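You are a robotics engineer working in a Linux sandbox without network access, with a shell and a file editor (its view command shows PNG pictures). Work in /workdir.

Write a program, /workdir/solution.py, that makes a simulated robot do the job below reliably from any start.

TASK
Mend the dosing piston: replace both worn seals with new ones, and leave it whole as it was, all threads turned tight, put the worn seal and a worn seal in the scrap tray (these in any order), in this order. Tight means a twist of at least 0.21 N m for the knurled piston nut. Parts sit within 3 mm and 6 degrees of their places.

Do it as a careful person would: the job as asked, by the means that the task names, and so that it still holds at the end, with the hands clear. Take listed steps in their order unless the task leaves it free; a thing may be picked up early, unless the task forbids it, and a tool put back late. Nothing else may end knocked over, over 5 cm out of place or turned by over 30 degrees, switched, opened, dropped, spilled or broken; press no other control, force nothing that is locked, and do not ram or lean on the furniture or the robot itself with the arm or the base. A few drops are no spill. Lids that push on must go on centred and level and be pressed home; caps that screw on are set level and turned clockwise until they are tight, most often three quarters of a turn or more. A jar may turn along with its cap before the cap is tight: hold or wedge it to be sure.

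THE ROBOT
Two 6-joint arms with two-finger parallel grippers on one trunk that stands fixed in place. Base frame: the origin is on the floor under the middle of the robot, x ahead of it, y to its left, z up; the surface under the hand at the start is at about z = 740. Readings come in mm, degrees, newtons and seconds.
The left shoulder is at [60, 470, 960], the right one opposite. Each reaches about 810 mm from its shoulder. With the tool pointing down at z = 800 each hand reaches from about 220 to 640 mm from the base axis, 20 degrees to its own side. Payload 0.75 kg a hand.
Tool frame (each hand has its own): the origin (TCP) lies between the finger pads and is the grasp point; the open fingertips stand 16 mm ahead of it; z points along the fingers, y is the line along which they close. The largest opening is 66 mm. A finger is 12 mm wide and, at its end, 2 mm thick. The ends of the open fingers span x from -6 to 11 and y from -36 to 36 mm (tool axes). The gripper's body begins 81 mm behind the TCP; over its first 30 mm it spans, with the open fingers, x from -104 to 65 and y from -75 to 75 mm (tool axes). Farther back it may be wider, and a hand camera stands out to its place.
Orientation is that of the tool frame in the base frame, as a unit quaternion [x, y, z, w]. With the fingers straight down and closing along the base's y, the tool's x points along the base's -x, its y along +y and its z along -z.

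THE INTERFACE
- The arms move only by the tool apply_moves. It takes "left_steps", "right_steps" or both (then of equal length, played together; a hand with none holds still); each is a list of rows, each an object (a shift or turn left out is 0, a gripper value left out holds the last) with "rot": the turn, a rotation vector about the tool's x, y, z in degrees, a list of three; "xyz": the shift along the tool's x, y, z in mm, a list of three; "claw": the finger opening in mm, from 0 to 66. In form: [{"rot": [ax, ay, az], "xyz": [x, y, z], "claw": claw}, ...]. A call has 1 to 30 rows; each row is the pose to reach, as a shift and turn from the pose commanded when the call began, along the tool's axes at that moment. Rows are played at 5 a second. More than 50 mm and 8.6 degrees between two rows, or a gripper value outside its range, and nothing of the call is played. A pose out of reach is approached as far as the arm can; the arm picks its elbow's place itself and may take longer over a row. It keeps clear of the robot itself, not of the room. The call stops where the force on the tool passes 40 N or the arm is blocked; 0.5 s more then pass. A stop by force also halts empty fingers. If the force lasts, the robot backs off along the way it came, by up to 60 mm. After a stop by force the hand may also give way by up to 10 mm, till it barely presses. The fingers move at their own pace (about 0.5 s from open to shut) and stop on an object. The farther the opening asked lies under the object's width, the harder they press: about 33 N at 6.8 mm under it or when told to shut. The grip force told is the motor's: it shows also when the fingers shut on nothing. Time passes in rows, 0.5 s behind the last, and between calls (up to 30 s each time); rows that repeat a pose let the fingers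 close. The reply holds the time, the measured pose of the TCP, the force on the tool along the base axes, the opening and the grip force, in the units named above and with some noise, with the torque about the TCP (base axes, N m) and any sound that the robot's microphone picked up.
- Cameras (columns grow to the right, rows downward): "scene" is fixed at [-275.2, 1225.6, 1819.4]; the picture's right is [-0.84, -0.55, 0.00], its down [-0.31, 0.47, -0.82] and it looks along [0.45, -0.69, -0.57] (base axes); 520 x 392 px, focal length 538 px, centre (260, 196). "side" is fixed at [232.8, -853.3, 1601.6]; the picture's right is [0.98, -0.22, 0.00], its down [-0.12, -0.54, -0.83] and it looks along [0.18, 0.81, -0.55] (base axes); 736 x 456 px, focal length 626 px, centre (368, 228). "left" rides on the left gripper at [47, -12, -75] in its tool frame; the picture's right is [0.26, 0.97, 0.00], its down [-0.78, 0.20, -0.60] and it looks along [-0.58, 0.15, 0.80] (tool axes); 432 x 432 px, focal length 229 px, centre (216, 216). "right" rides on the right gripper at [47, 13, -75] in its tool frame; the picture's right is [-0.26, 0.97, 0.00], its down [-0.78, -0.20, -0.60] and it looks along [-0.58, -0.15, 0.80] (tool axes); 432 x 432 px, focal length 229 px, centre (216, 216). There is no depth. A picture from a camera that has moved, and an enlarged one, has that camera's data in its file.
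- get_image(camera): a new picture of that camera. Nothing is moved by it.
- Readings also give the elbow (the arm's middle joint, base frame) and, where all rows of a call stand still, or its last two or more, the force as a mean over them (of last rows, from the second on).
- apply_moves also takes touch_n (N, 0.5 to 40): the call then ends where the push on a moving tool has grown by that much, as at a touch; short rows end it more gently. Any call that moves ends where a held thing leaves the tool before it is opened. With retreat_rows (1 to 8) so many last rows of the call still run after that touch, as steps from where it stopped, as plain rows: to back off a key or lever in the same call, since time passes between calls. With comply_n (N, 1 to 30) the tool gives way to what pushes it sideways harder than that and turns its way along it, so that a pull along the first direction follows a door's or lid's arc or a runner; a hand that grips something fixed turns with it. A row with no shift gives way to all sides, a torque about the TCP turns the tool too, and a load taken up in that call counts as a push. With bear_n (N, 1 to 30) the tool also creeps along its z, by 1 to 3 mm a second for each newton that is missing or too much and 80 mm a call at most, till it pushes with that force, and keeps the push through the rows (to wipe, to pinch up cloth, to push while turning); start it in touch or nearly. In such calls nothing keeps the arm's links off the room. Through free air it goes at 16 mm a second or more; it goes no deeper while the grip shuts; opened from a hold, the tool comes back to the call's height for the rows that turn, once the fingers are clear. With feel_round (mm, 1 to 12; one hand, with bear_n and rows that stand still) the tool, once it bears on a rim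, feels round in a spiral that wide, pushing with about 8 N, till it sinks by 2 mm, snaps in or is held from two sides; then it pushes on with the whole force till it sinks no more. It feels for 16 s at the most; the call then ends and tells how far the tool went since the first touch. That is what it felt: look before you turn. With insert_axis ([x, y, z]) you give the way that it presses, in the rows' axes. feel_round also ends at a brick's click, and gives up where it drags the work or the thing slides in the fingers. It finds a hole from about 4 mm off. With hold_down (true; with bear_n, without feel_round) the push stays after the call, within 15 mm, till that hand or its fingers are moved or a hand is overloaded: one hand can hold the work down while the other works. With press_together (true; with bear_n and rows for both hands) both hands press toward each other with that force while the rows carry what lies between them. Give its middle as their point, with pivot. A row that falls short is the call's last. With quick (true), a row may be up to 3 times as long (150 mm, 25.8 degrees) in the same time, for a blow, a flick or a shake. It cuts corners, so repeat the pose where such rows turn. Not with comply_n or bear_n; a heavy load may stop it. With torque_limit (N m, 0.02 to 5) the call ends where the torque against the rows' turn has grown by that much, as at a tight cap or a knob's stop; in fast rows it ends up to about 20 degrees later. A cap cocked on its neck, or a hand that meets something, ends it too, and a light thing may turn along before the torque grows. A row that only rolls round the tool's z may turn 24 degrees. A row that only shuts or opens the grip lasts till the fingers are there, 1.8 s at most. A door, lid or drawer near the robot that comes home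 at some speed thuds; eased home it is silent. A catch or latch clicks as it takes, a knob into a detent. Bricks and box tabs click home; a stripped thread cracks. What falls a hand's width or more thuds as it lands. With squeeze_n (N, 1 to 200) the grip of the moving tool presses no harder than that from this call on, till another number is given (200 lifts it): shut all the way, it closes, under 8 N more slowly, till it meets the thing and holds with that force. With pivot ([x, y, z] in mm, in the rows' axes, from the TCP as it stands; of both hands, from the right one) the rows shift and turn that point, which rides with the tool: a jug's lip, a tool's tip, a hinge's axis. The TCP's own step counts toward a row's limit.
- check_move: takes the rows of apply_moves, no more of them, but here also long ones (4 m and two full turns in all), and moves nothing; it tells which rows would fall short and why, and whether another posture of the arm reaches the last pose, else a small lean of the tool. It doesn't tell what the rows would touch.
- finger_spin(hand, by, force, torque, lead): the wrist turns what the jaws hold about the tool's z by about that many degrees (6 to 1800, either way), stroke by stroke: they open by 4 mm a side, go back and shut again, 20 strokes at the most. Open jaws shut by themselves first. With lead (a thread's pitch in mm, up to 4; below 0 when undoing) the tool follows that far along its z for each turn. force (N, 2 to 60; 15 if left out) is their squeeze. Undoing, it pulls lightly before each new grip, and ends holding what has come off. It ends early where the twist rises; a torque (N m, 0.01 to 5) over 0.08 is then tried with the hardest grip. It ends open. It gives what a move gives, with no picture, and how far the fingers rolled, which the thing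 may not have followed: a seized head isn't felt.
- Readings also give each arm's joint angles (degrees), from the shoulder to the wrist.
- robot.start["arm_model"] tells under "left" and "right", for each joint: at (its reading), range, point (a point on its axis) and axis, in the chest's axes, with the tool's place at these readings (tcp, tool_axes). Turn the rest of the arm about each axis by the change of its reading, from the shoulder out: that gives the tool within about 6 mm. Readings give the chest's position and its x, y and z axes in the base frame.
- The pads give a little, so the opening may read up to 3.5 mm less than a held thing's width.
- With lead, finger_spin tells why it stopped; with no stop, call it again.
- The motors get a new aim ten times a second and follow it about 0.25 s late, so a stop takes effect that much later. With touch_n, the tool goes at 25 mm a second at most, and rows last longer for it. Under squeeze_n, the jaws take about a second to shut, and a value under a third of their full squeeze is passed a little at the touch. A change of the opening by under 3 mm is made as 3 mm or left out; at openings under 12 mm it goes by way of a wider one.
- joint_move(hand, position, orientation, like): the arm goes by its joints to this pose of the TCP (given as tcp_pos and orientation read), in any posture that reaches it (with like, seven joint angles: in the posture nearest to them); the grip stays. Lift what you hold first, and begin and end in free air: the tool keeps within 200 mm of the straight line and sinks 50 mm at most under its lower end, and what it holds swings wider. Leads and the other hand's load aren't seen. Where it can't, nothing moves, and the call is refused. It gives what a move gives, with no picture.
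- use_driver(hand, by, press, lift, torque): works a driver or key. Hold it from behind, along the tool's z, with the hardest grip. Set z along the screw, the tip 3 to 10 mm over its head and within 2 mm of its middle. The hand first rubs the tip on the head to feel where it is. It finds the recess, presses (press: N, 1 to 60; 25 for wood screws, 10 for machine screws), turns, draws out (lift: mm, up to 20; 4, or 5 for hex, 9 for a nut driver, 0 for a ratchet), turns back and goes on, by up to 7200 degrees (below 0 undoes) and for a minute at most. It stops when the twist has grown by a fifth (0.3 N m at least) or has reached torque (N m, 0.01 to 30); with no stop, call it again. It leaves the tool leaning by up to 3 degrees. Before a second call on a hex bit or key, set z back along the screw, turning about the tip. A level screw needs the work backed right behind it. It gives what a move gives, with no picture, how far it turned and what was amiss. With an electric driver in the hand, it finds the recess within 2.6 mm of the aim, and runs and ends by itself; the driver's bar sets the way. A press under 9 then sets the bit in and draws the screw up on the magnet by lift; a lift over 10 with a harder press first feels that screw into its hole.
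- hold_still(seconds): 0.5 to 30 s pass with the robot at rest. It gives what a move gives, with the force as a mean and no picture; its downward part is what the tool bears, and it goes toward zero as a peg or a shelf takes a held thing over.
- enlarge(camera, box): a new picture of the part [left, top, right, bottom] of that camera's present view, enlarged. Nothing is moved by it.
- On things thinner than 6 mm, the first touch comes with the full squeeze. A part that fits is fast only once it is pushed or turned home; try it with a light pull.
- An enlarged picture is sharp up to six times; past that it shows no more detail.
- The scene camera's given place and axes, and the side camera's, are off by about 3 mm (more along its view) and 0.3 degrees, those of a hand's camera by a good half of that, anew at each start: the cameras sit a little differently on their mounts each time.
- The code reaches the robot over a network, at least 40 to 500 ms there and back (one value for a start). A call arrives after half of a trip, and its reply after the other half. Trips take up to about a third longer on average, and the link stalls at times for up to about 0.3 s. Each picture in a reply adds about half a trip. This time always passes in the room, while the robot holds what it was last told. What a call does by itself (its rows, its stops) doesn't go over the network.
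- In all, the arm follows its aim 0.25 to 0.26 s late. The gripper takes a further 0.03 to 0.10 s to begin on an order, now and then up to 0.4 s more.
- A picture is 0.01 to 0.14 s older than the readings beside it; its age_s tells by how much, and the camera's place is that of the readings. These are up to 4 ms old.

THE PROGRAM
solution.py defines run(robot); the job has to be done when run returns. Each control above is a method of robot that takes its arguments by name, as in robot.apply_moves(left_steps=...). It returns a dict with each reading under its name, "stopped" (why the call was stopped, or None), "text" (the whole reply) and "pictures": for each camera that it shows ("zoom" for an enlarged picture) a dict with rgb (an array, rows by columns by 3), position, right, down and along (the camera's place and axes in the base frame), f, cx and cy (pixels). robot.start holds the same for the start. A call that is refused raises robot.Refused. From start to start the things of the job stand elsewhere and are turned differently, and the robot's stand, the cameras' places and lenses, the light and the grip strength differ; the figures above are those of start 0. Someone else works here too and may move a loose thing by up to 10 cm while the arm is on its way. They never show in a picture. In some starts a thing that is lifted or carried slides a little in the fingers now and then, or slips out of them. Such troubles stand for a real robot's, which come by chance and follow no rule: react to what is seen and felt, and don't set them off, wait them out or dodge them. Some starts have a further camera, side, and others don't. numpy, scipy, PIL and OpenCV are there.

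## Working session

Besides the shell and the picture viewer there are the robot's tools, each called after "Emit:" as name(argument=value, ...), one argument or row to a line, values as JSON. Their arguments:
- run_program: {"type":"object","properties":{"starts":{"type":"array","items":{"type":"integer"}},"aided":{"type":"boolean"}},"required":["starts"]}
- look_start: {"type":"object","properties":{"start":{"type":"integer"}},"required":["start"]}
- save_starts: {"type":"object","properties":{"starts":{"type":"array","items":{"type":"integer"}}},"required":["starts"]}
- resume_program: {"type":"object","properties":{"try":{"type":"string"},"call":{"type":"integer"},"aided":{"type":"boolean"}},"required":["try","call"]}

Start 0 reads:
clock: 0.0
left_tcp_pos: [309.2, 282.0, 1126.8]
left_orientation: [0.001, 1.0, 0.004, -0.007]
left_contact_force: [0.7, -0.6, 0.2]
left_ft_torque: [0.0, 0.02, 0.0]
left_gripper_width: 66.0
left_finger_force: 0.1
left_joint angles: [37.0, -7.1, 0.0, 85.3, 0.1, 102.8, 36.8]
left_elbow: [76.9, 457.1, 1265.1]
right_tcp_pos: [342.9, -79.9, 1027.0]
right_orientation: [-0.002, 1.0, -0.009, -0.006]
right_contact_force: [-1.1, 0.1, -0.6]
right_ft_torque: [-0.03, -0.05, -0.01]
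right_gripper_width: 66.0
right_finger_force: 0.1
right_joint angles: [54.0, 26.6, 0.0, 58.6, 0.0, 96.1, 53.7]
right_elbow: [170.1, -318.0, 1202.0]
chest position: [0.1, -0.0, 960.0]
chest axes: [[1.0, 0.0, 0.0], [0.0, 1.0, 0.0], [0.0, 0.0, 1.0]]
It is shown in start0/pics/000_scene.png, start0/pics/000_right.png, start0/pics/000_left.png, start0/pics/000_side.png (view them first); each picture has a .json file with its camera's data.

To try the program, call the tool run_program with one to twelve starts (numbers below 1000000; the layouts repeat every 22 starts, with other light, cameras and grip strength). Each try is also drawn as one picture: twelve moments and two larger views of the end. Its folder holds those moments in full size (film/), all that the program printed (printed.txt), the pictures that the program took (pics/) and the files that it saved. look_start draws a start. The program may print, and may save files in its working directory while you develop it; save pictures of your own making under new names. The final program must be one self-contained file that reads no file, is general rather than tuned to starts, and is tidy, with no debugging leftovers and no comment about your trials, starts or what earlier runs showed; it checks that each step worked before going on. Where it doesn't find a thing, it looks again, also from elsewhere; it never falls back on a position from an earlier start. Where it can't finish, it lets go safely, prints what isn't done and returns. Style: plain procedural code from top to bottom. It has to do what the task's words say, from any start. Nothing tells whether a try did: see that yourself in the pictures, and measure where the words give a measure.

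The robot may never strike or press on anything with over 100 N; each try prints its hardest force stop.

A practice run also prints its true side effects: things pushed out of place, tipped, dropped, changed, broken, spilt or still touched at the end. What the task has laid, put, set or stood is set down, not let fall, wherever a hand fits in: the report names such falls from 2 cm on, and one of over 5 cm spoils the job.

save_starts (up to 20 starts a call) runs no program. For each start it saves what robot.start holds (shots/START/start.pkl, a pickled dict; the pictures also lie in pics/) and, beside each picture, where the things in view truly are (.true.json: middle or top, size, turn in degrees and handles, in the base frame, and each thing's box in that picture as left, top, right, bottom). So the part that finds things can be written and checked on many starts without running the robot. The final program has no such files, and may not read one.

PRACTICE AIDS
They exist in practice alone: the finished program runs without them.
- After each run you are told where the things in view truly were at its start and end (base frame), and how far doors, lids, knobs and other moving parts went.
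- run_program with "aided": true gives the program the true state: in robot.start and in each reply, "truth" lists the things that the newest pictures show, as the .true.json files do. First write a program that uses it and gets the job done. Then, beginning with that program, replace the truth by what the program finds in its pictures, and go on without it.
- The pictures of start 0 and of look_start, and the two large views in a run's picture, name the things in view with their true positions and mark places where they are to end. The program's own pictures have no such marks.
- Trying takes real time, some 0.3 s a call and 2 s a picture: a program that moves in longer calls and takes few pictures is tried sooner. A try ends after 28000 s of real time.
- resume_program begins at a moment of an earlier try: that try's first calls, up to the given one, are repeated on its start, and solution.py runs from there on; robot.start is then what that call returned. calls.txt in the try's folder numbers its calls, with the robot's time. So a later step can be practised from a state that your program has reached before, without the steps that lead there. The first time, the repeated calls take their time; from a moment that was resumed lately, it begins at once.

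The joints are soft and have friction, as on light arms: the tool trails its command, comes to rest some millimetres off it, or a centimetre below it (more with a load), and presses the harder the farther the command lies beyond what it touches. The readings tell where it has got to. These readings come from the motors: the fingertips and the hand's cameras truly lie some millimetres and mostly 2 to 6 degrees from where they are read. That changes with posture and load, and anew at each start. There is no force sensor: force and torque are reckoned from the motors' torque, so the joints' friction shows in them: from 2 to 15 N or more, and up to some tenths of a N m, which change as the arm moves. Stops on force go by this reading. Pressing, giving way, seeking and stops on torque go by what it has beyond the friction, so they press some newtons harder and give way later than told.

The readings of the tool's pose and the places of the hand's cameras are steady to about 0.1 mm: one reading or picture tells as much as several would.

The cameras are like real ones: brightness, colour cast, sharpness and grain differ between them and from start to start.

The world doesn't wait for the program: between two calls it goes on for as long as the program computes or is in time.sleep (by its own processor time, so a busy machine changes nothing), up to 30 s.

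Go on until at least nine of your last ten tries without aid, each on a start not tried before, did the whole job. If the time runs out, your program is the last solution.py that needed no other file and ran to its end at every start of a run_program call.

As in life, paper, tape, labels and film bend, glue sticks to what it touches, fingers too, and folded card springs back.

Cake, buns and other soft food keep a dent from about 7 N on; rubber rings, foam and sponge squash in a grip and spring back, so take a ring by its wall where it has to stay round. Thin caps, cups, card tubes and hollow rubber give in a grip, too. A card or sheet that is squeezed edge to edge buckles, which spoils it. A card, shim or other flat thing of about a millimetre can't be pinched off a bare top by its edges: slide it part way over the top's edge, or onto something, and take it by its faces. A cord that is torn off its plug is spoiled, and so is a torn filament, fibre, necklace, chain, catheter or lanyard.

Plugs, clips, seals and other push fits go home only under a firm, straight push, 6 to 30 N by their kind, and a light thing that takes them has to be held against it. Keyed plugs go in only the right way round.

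```bash
cd /workdir; ls -laR . | head -50; for f in start0/pics/*.json; do echo $f; cat $f; echo; done; nproc; free -g; python3 --version
```

```text
.:
total 16
drwxr-xr-x  4 agent agent 4096 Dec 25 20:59 .
drwxr-xr-x 22 root  root  4096 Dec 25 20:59 ..
drwxr-xr-x  2 agent agent 4096 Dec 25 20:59 pics
drwxr-xr-x  3 agent agent 4096 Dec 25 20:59 start0

./pics:
total 8
drwxr-xr-x 2 agent agent 4096 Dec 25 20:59 .
drwxr-xr-x 4 agent agent 4096 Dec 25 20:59 ..

./start0:
total 12
drwxr-xr-x 3 agent agent 4096 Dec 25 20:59 .
drwxr-xr-x 4 agent agent 4096 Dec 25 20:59 ..
drwxr-xr-x 2 agent agent 4096 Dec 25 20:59 pics

./start0/pics:
total 1468
drwxr-xr-x 2 agent agent   4096 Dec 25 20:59 .
drwxr-xr-x 3 agent agent   4096 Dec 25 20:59 ..
-rw-r--r-- 1 agent agent    195 Jan  1  1970 000_left.json
-rw-r--r-- 1 agent agent 290615 Jan  1  1970 000_left.png
-rw-r--r-- 1 agent agent    194 Jan  1  1970 000_right.json
-rw-r--r-- 1 agent agent 305633 Jan  1  1970 000_right.png
-rw-r--r-- 1 agent agent    198 Jan  1  1970 000_scene.json
-rw-r--r-- 1 agent agent 340388 Jan  1  1970 000_scene.png
-rw-r--r-- 1 agent agent    196 Jan  1  1970 000_side.json
-rw-r--r-- 1 agent agent 536074 Jan  1  1970 000_side.png
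start0/pics/000_left.json
{"position": [263.6, 269.5, 1202.8], "right": [-0.2532, 0.9674, 0.0134], "down": [0.7846, 0.1973, 0.5878], "along": [0.566, 0.1594, -0.8089], "f": 229.2, "cx": 216.0, "cy": 216.0, "age_s": 0.042}
start0/pics/000_right.json
{"position": [296.6, -66.6, 1103.5], "right": [0.2518, 0.9675, -0.02], "down": [0.784, -0.1919, 0.5903], "along": [0.5673, -0.1643, -0.807], "f": 229.2, "cx": 216.0, "cy": 216.0, "age_s": 0.028}
start0/pics/000_scene.json
{"position": [-275.2, 1225.6, 1819.4], "right": [-0.8375, -0.5464, 0.0], "down": [-0.3094, 0.4742, -0.8243], "along": [0.4504, -0.6904, -0.5662], "f": 538.5, "cx": 260.0, "cy": 196.0, "age_s": 0.07}
start0/pics/000_side.json
{"position": [232.8, -853.3, 1601.6], "right": [0.9761, -0.2172, 0.0], "down": [-0.1198, -0.5384, -0.8341], "along": [0.1812, 0.8142, -0.5516], "f": 626.4, "cx": 368.0, "cy": 228.0, "age_s": 0.09}
2
               total        used        free      shared  buff/cache   available
Mem:               3           0           3           0           0           3
Swap:              0           0           0
Python 3.13.15
```

View /workdir/start0/pics/000_scene.png

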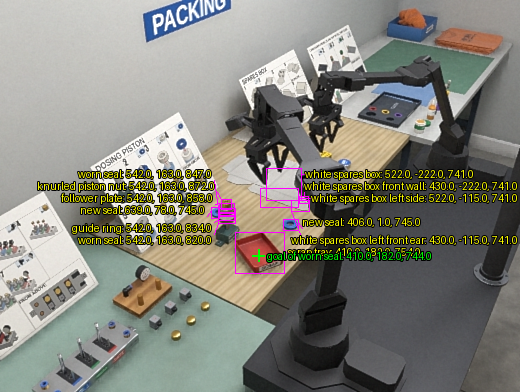

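View /workdir/start0/pics/000_right.png

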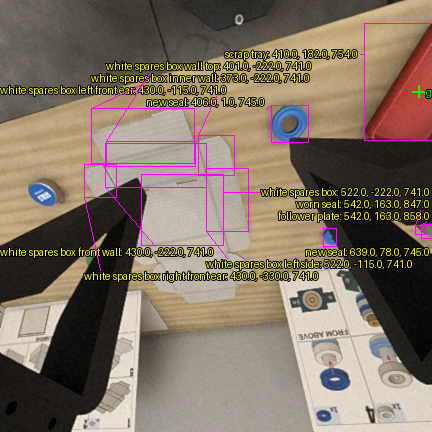

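View /workdir/start0/pics/000_left.png

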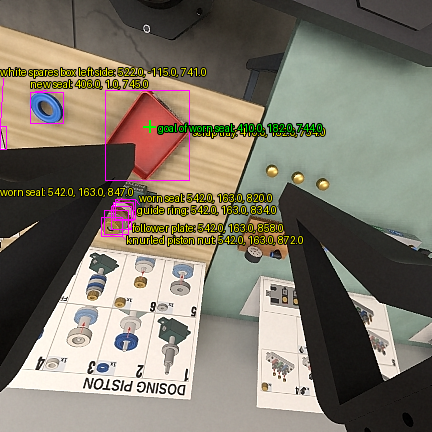

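View /workdir/start0/pics/000_side.png

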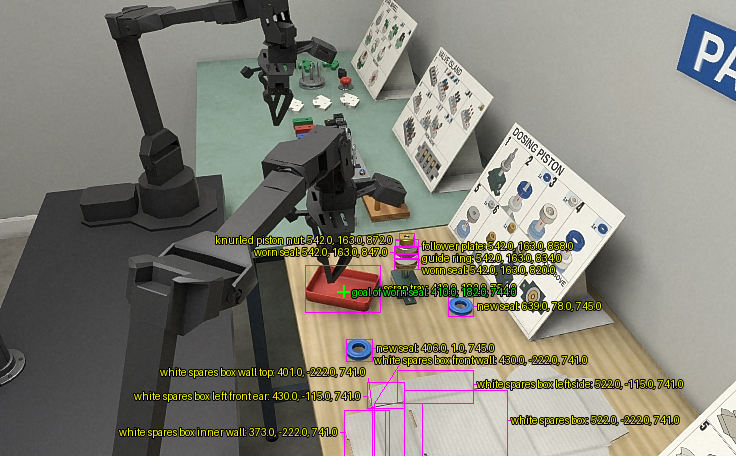

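Emit:
save_starts(
  starts=[0,1,2,3,4,5,6,7,8,9,10,11,12,13,14,15,16,17,18,19],
)

```text
shots/0: start.pkl, pics/000_scene.true.json, pics/000_right.true.json, pics/000_left.true.json, pics/000_side.true.json
shots/1: start.pkl, pics/000_scene.true.json, pics/000_right.true.json, pics/000_left.true.json, pics/000_side.true.json
shots/2: start.pkl, pics/000_scene.true.json, pics/000_right.true.json, pics/000_left.true.json, pics/000_side.true.json
shots/3: start.pkl, pics/000_scene.true.json, pics/000_right.true.json, pics/000_left.true.json, pics/000_side.true.json
shots/4: start.pkl, pics/000_scene.true.json, pics/000_right.true.json, pics/000_left.true.json, pics/000_side.true.json
shots/5: start.pkl, pics/000_scene.true.json, pics/000_right.true.json, pics/000_left.true.json, pics/000_side.true.json
shots/6: start.pkl, pics/000_scene.true.json, pics/000_right.true.json, pics/000_left.true.json, pics/000_side.true.json
shots/7: start.pkl, pics/000_scene.true.json, pics/000_right.true.json, pics/000_left.true.json, pics/000_side.true.json
shots/8: start.pkl, pics/000_scene.true.json, pics/000_right.true.json, pics/000_left.true.json, pics/000_side.true.json
shots/9: start.pkl, pics/000_scene.true.json, pics/000_right.true.json, pics/000_left.true.json, pics/000_side.true.json
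shots/10: start.pkl, pics/000_scene.true.json, pics/000_right.true.json, pics/000_left.true.json, pics/000_side.true.json
shots/11: start.pkl, pics/000_scene.true.json, pics/000_right.true.json, pics/000_left.true.json, pics/000_side.true.json
shots/12: start.pkl, pics/000_scene.true.json, pics/000_right.true.json, pics/000_left.true.json, pics/000_side.true.json
shots/13: start.pkl, pics/000_scene.true.json, pics/000_right.true.json, pics/000_left.true.json, pics/000_side.true.json
shots/14: start.pkl, pics/000_scene.true.json, pics/000_right.true.json, pics/000_left.true.json, pics/000_side.true.json
shots/15: start.pkl, pics/000_scene.true.json, pics/000_right.true.json, pics/000_left.true.json, pics/000_side.true.json
shots/16: start.pkl, pics/000_scene.true.json, pics/000_right.true.json, pics/000_left.true.json, pics/000_side.true.json
shots/17: start.pkl, pics/000_scene.true.json, pics/000_right.true.json, pics/000_left.true.json, pics/000_side.true.json
shots/18: start.pkl, pics/000_scene.true.json, pics/000_right.true.json, pics/000_left.true.json, pics/000_side.true.json
shots/19: start.pkl, pics/000_scene.true.json, pics/000_right.true.json, pics/000_left.true.json, pics/000_side.true.json
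```

Emit:
save_starts(
  starts=[20,21],
)

```text
shots/20: start.pkl, pics/000_scene.true.json, pics/000_right.true.json, pics/000_left.true.json, pics/000_side.true.json
shots/21: start.pkl, pics/000_scene.true.json, pics/000_right.true.json, pics/000_left.true.json, pics/000_side.true.json
```

```bash
cd /workdir; ls shots/0/pics; cat shots/0/pics/000_side.true.json; echo; python3 -c "
import pickle,numpy as np
s=pickle.load(open('shots/0/start.pkl','rb'))
for k,v in s.items():
    if k=='pictures':
        for c,p in v.items(): print(c,{a:(b.shape if a=='rgb' else b) for a,b in p.items()})
    else: print(k,':',v)
"
```

```text
000_left.json
000_left.png
000_left.true.json
000_right.json
000_right.png
000_right.true.json
000_scene.json
000_scene.png
000_scene.true.json
000_side.json
000_side.png
000_side.true.json
{"time_s": 0.0, "things": [{"name": "new seal", "centre": [639.0, 78.0, 745.0], "size": [50.0, 48.0, 11.0], "yaw": -90.0, "tilt": 0, "foot_top_z": [740.0, 751.0], "box": [448, 297, 473, 316]}, {"name": "guide ring", "centre": [542.0, 163.0, 834.0], "size": [49.0, 47.0, 16.0], "yaw": -90.0, "tilt": 0, "foot_top_z": [826.0, 842.0], "box": [394, 253, 418, 265]}, {"name": "new seal", "centre": [406.0, 1.0, 745.0], "size": [50.0, 48.0, 11.0], "yaw": 19.0, "tilt": 0, "foot_top_z": [740.0, 751.0], "box": [346, 339, 372, 361]}, {"name": "follower plate", "centre": [542.0, 163.0, 858.0], "size": [46.0, 44.0, 11.0], "yaw": -90.0, "tilt": 0, "foot_top_z": [853.0, 864.0], "box": [395, 239, 418, 254]}, {"name": "knurled piston nut", "centre": [542.0, 163.0, 872.0], "size": [30.0, 29.0, 16.0], "yaw": -90.0, "tilt": 0, "foot_top_z": [864.0, 880.0], "box": [399, 233, 414, 247]}, {"name": "worn seal", "centre": [542.0, 163.0, 820.0], "size": [50.0, 48.0, 11.0], "yaw":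 -90.0, "tilt": 0, "foot_top_z": [815.0, 826.0], "box": [394, 259, 418, 269]}, {"name": "worn seal", "centre": [542.0, 163.0, 847.0], "size": [50.0, 48.0, 11.0], "yaw": -90.0, "tilt": 0, "foot_top_z": [842.0, 853.0], "box": [394, 246, 418, 258]}, {"name": "scrap", "top": [410.0, 182.0, 744.0], "size": [94.0, 134.0], "yaw": -119.0}, {"name": "white spares box left front ear", "centre": [430.0, -115.0, 741.0], "handles": [[407.0, -126.0, 741.0]], "moves": "turns", "axis": [0.0, 1.0, 0.0], "pivot": [459.0, -115.0, 741.0], "now": -0.0, "shut_open": [90.0, 0.0], "box": [367, 382, 404, 408]}, {"name": "white spares box inner wall", "centre": [373.0, -222.0, 741.0], "handles": [[356.0, -222.0, 741.0]], "moves": "turns", "axis": [0.0, 1.0, 0.0], "pivot": [398.0, -222.0, 741.0], "now": -0.0, "shut_open": [90.0, 0.0], "box": [344, 410, 385, 456]}, {"name": "white spares box wall top", "centre": [401.0, -222.0, 741.0], "moves": "turns", "axis": [0.0, 1.0, 0.0], "pivot": [405.0, -222.0, 741.0], "now": -0.0, "shut_open": [90.0, 0.0], "box": [372, 410, 389, 456]}, {"name": "white spares box front wall", "centre": [430.0, -222.0, 741.0], "moves": "turns", "axis": [0.0, 1.0, 0.0], "pivot": [456.0, -222.0, 741.0], "now": -0.0, "shut_open": [90.0, 0.0], "box": [374, 403, 422, 456]}, {"name": "white spares box left side", "centre": [522.0, -115.0, 741.0], "moves": "turns", "axis": [1.0, 0.0, 0.0], "pivot": [522.0, -141.0, 741.0], "now": -0.0, "shut_open": [90.0, 0.0], "box": [397, 370, 473, 403]}, {"name": "white spares box", "centre": [522.0, -222.0, 741.0], "size": [163.0, 133.0, 3.0], "yaw": -90.0, "tilt": 0, "foot_top_z": [740.0, 743.0], "box": [404, 390, 507, 456]}, {"name": "white spares box right front ear", "centre": [430.0, -330.0, 741.0], "handles": [[407.0, -325.0, 741.0]], "moves":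 "turns", "axis": [0.0, 1.0, 0.0], "pivot": [459.0, -330.0, 741.0], "now": -0.0, "shut_open": [90.0, 0.0]}, {"name": "scrap tray", "centre": [410.0, 182.0, 754.0], "size": [100.0, 140.0, 28.0], "yaw": -119.0, "tilt": 0, "foot_top_z": [740.0, 768.0], "box": [305, 265, 380, 312]}]}
stopped : None
text : clock: 0.0
left_tcp_pos: [309.2, 282.0, 1126.8]
left_orientation: [0.001, 1.0, 0.004, -0.007]
left_contact_force: [0.7, -0.6, 0.2]
left_ft_torque: [0.0, 0.02, 0.0]
left_gripper_width: 66.0
left_finger_force: 0.1
left_joint angles: [37.0, -7.1, 0.0, 85.3, 0.1, 102.8, 36.8]
left_elbow: [76.9, 457.1, 1265.1]
right_tcp_pos: [342.9, -79.9, 1027.0]
right_orientation: [-0.002, 1.0, -0.009, -0.006]
right_contact_force: [-1.1, 0.1, -0.6]
right_ft_torque: [-0.03, -0.05, -0.01]
right_gripper_width: 66.0
right_finger_force: 0.1
right_joint angles: [54.0, 26.6, 0.0, 58.6, 0.0, 96.1, 53.7]
right_elbow: [170.1, -318.0, 1202.0]
chest position: [0.1, -0.0, 960.0]
chest axes: [[1.0, 0.0, 0.0], [0.0, 1.0, 0.0], [0.0, 0.0, 1.0]]
clock : 0.0
left_tcp_pos : [309.2, 282.0, 1126.8]
left_orientation : [0.001, 1.0, 0.004, -0.007]
left_contact_force : [0.7, -0.6, 0.2]
left_ft_torque : [0.0, 0.02, 0.0]
left_gripper_width : 66.0
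left_finger_force : 0.1
left_joint angles : [37.0, -7.1, 0.0, 85.3, 0.1, 102.8, 36.8]
left_elbow : [76.9, 457.1, 1265.1]
right_tcp_pos : [342.9, -79.9, 1027.0]
right_orientation : [-0.002, 1.0, -0.009, -0.006]
right_contact_force : [-1.1, 0.1, -0.6]
right_ft_torque : [-0.03, -0.05, -0.01]
right_gripper_width : 66.0
right_finger_force : 0.1
right_joint angles : [54.0, 26.6, 0.0, 58.6, 0.0, 96.1, 53.7]
right_elbow : [170.1, -318.0, 1202.0]
chest position : [0.1, -0.0, 960.0]
chest axes : [[1.0, 0.0, 0.0], [0.0, 1.0, 0.0], [0.0, 0.0, 1.0]]
scene {'position': array([-275.2, 1225.6, 1819.4]), 'right': array([-0.8375, -0.5464,  0.    ]), 'down': array([-0.3094,  0.4742, -0.8243]), 'along': array([ 0.4504, -0.6904, -0.5662]), 'f': 538.5, 'cx': 260.0, 'cy': 196.0, 'age_s': 0.07, 'rgb': (392, 520, 3)}
right {'position': array([ 296.6,  -66.6, 1103.5]), 'right': array([ 0.2518,  0.9675, -0.02  ]), 'down': array([ 0.784 , -0.1919,  0.5903]), 'along': array([ 0.5673, -0.1643, -0.807 ]), 'f': 229.2, 'cx': 216.0, 'cy': 216.0, 'age_s': 0.028, 'rgb': (432, 432, 3)}
left {'position': array([ 263.6,  269.5, 1202.8]), 'right': array([-0.2532,  0.9674,  0.0134]), 'down': array([0.7846, 0.1973, 0.5878]), 'along': array([ 0.566 ,  0.1594, -0.8089]), 'f': 229.2, 'cx': 216.0, 'cy': 216.0, 'age_s': 0.042, 'rgb': (432, 432, 3)}
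side {'position': array([ 232.8, -853.3, 1601.6]), 'right': array([ 0.9761, -0.2172,  0.    ]), 'down': array([-0.1198, -0.5384, -0.8341]), 'along': array([ 0.1812,  0.8142, -0.5516]), 'f': 626.4, 'cx': 368.0, 'cy': 228.0, 'age_s': 0.09, 'rgb': (456, 736, 3)}
arm_model : {'left': {'at': [36.97, -7.13, 0.0, 85.32, 0.09, 102.82, 36.8], 'range': [[-175.0, 175.0], [-104.0, 70.0], [0.0, 0.0], [2.0, 178.0], [-175.0, 175.0], [-105.0, 126.0], [-175.0, 175.0]], 'point': [[60.0, 470.0, -48.0], [60.0, 470.0, 0.0], [60.0, 470.0, 0.0], [77.5, 456.8, 305.1], [233.9, 339.1, 346.0], [312.1, 280.2, 366.4], [310.5, 281.2, 261.7]], 'axis': [[0.0, 0.0, -1.0], [0.6014, 0.799, 0.0], [0.0, 0.0, 0.0], [0.6014, 0.799, 0.0], [-0.7821, 0.5887, -0.2046], [0.6016, 0.7988, -0.0016], [0.0151, -0.0094, 0.9998]], 'slides': [False, False, False, False, False, False, False], 'tcp': [309.2, 282.1, 166.7], 'tool_axes': [[-0.9999, 0.0025, 0.0144], [0.0026, 1.0, 0.0094], [-0.0143, 0.0094, -0.9999]]}, 'right': {'at': [54.03, 26.57, 0.0, 58.63, 0.03, 96.1, 53.75], 'range': [[-175.0, 175.0], [-104.0, 70.0], [0.0, 0.0], [2.0, 178.0], [-175.0, 175.0], [-105.0, 126.0], [-175.0, 175.0]], 'point': [[60.0, -470.0, -48.1], [60.0, -470.0, 0.0], [60.0, -470.0, 0.0], [170.1, -318.3, 241.7], [287.2, -157.0, 258.4], [345.7, -76.4, 266.8], [344.3, -78.3, 162.1]], 'axis': [[0.0, 0.0, 1.0], [-0.8093, 0.5874, 0.0], [0.0, 0.0, 0.0], [-0.8093, 0.5874, 0.0], [0.5853, 0.8065, 0.0837], [-0.8093, 0.5873, 0.0005], [-0.0137, -0.0181, -0.9997]], 'slides': [False, False, False, False, False, False, False], 'tcp': [343.0, -80.0, 67.1], 'tool_axes': [[-0.9999, -0.004, 0.013], [-0.0043, 0.9998, -0.0181], [-0.0129, -0.0181, -0.9998]]}}
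```

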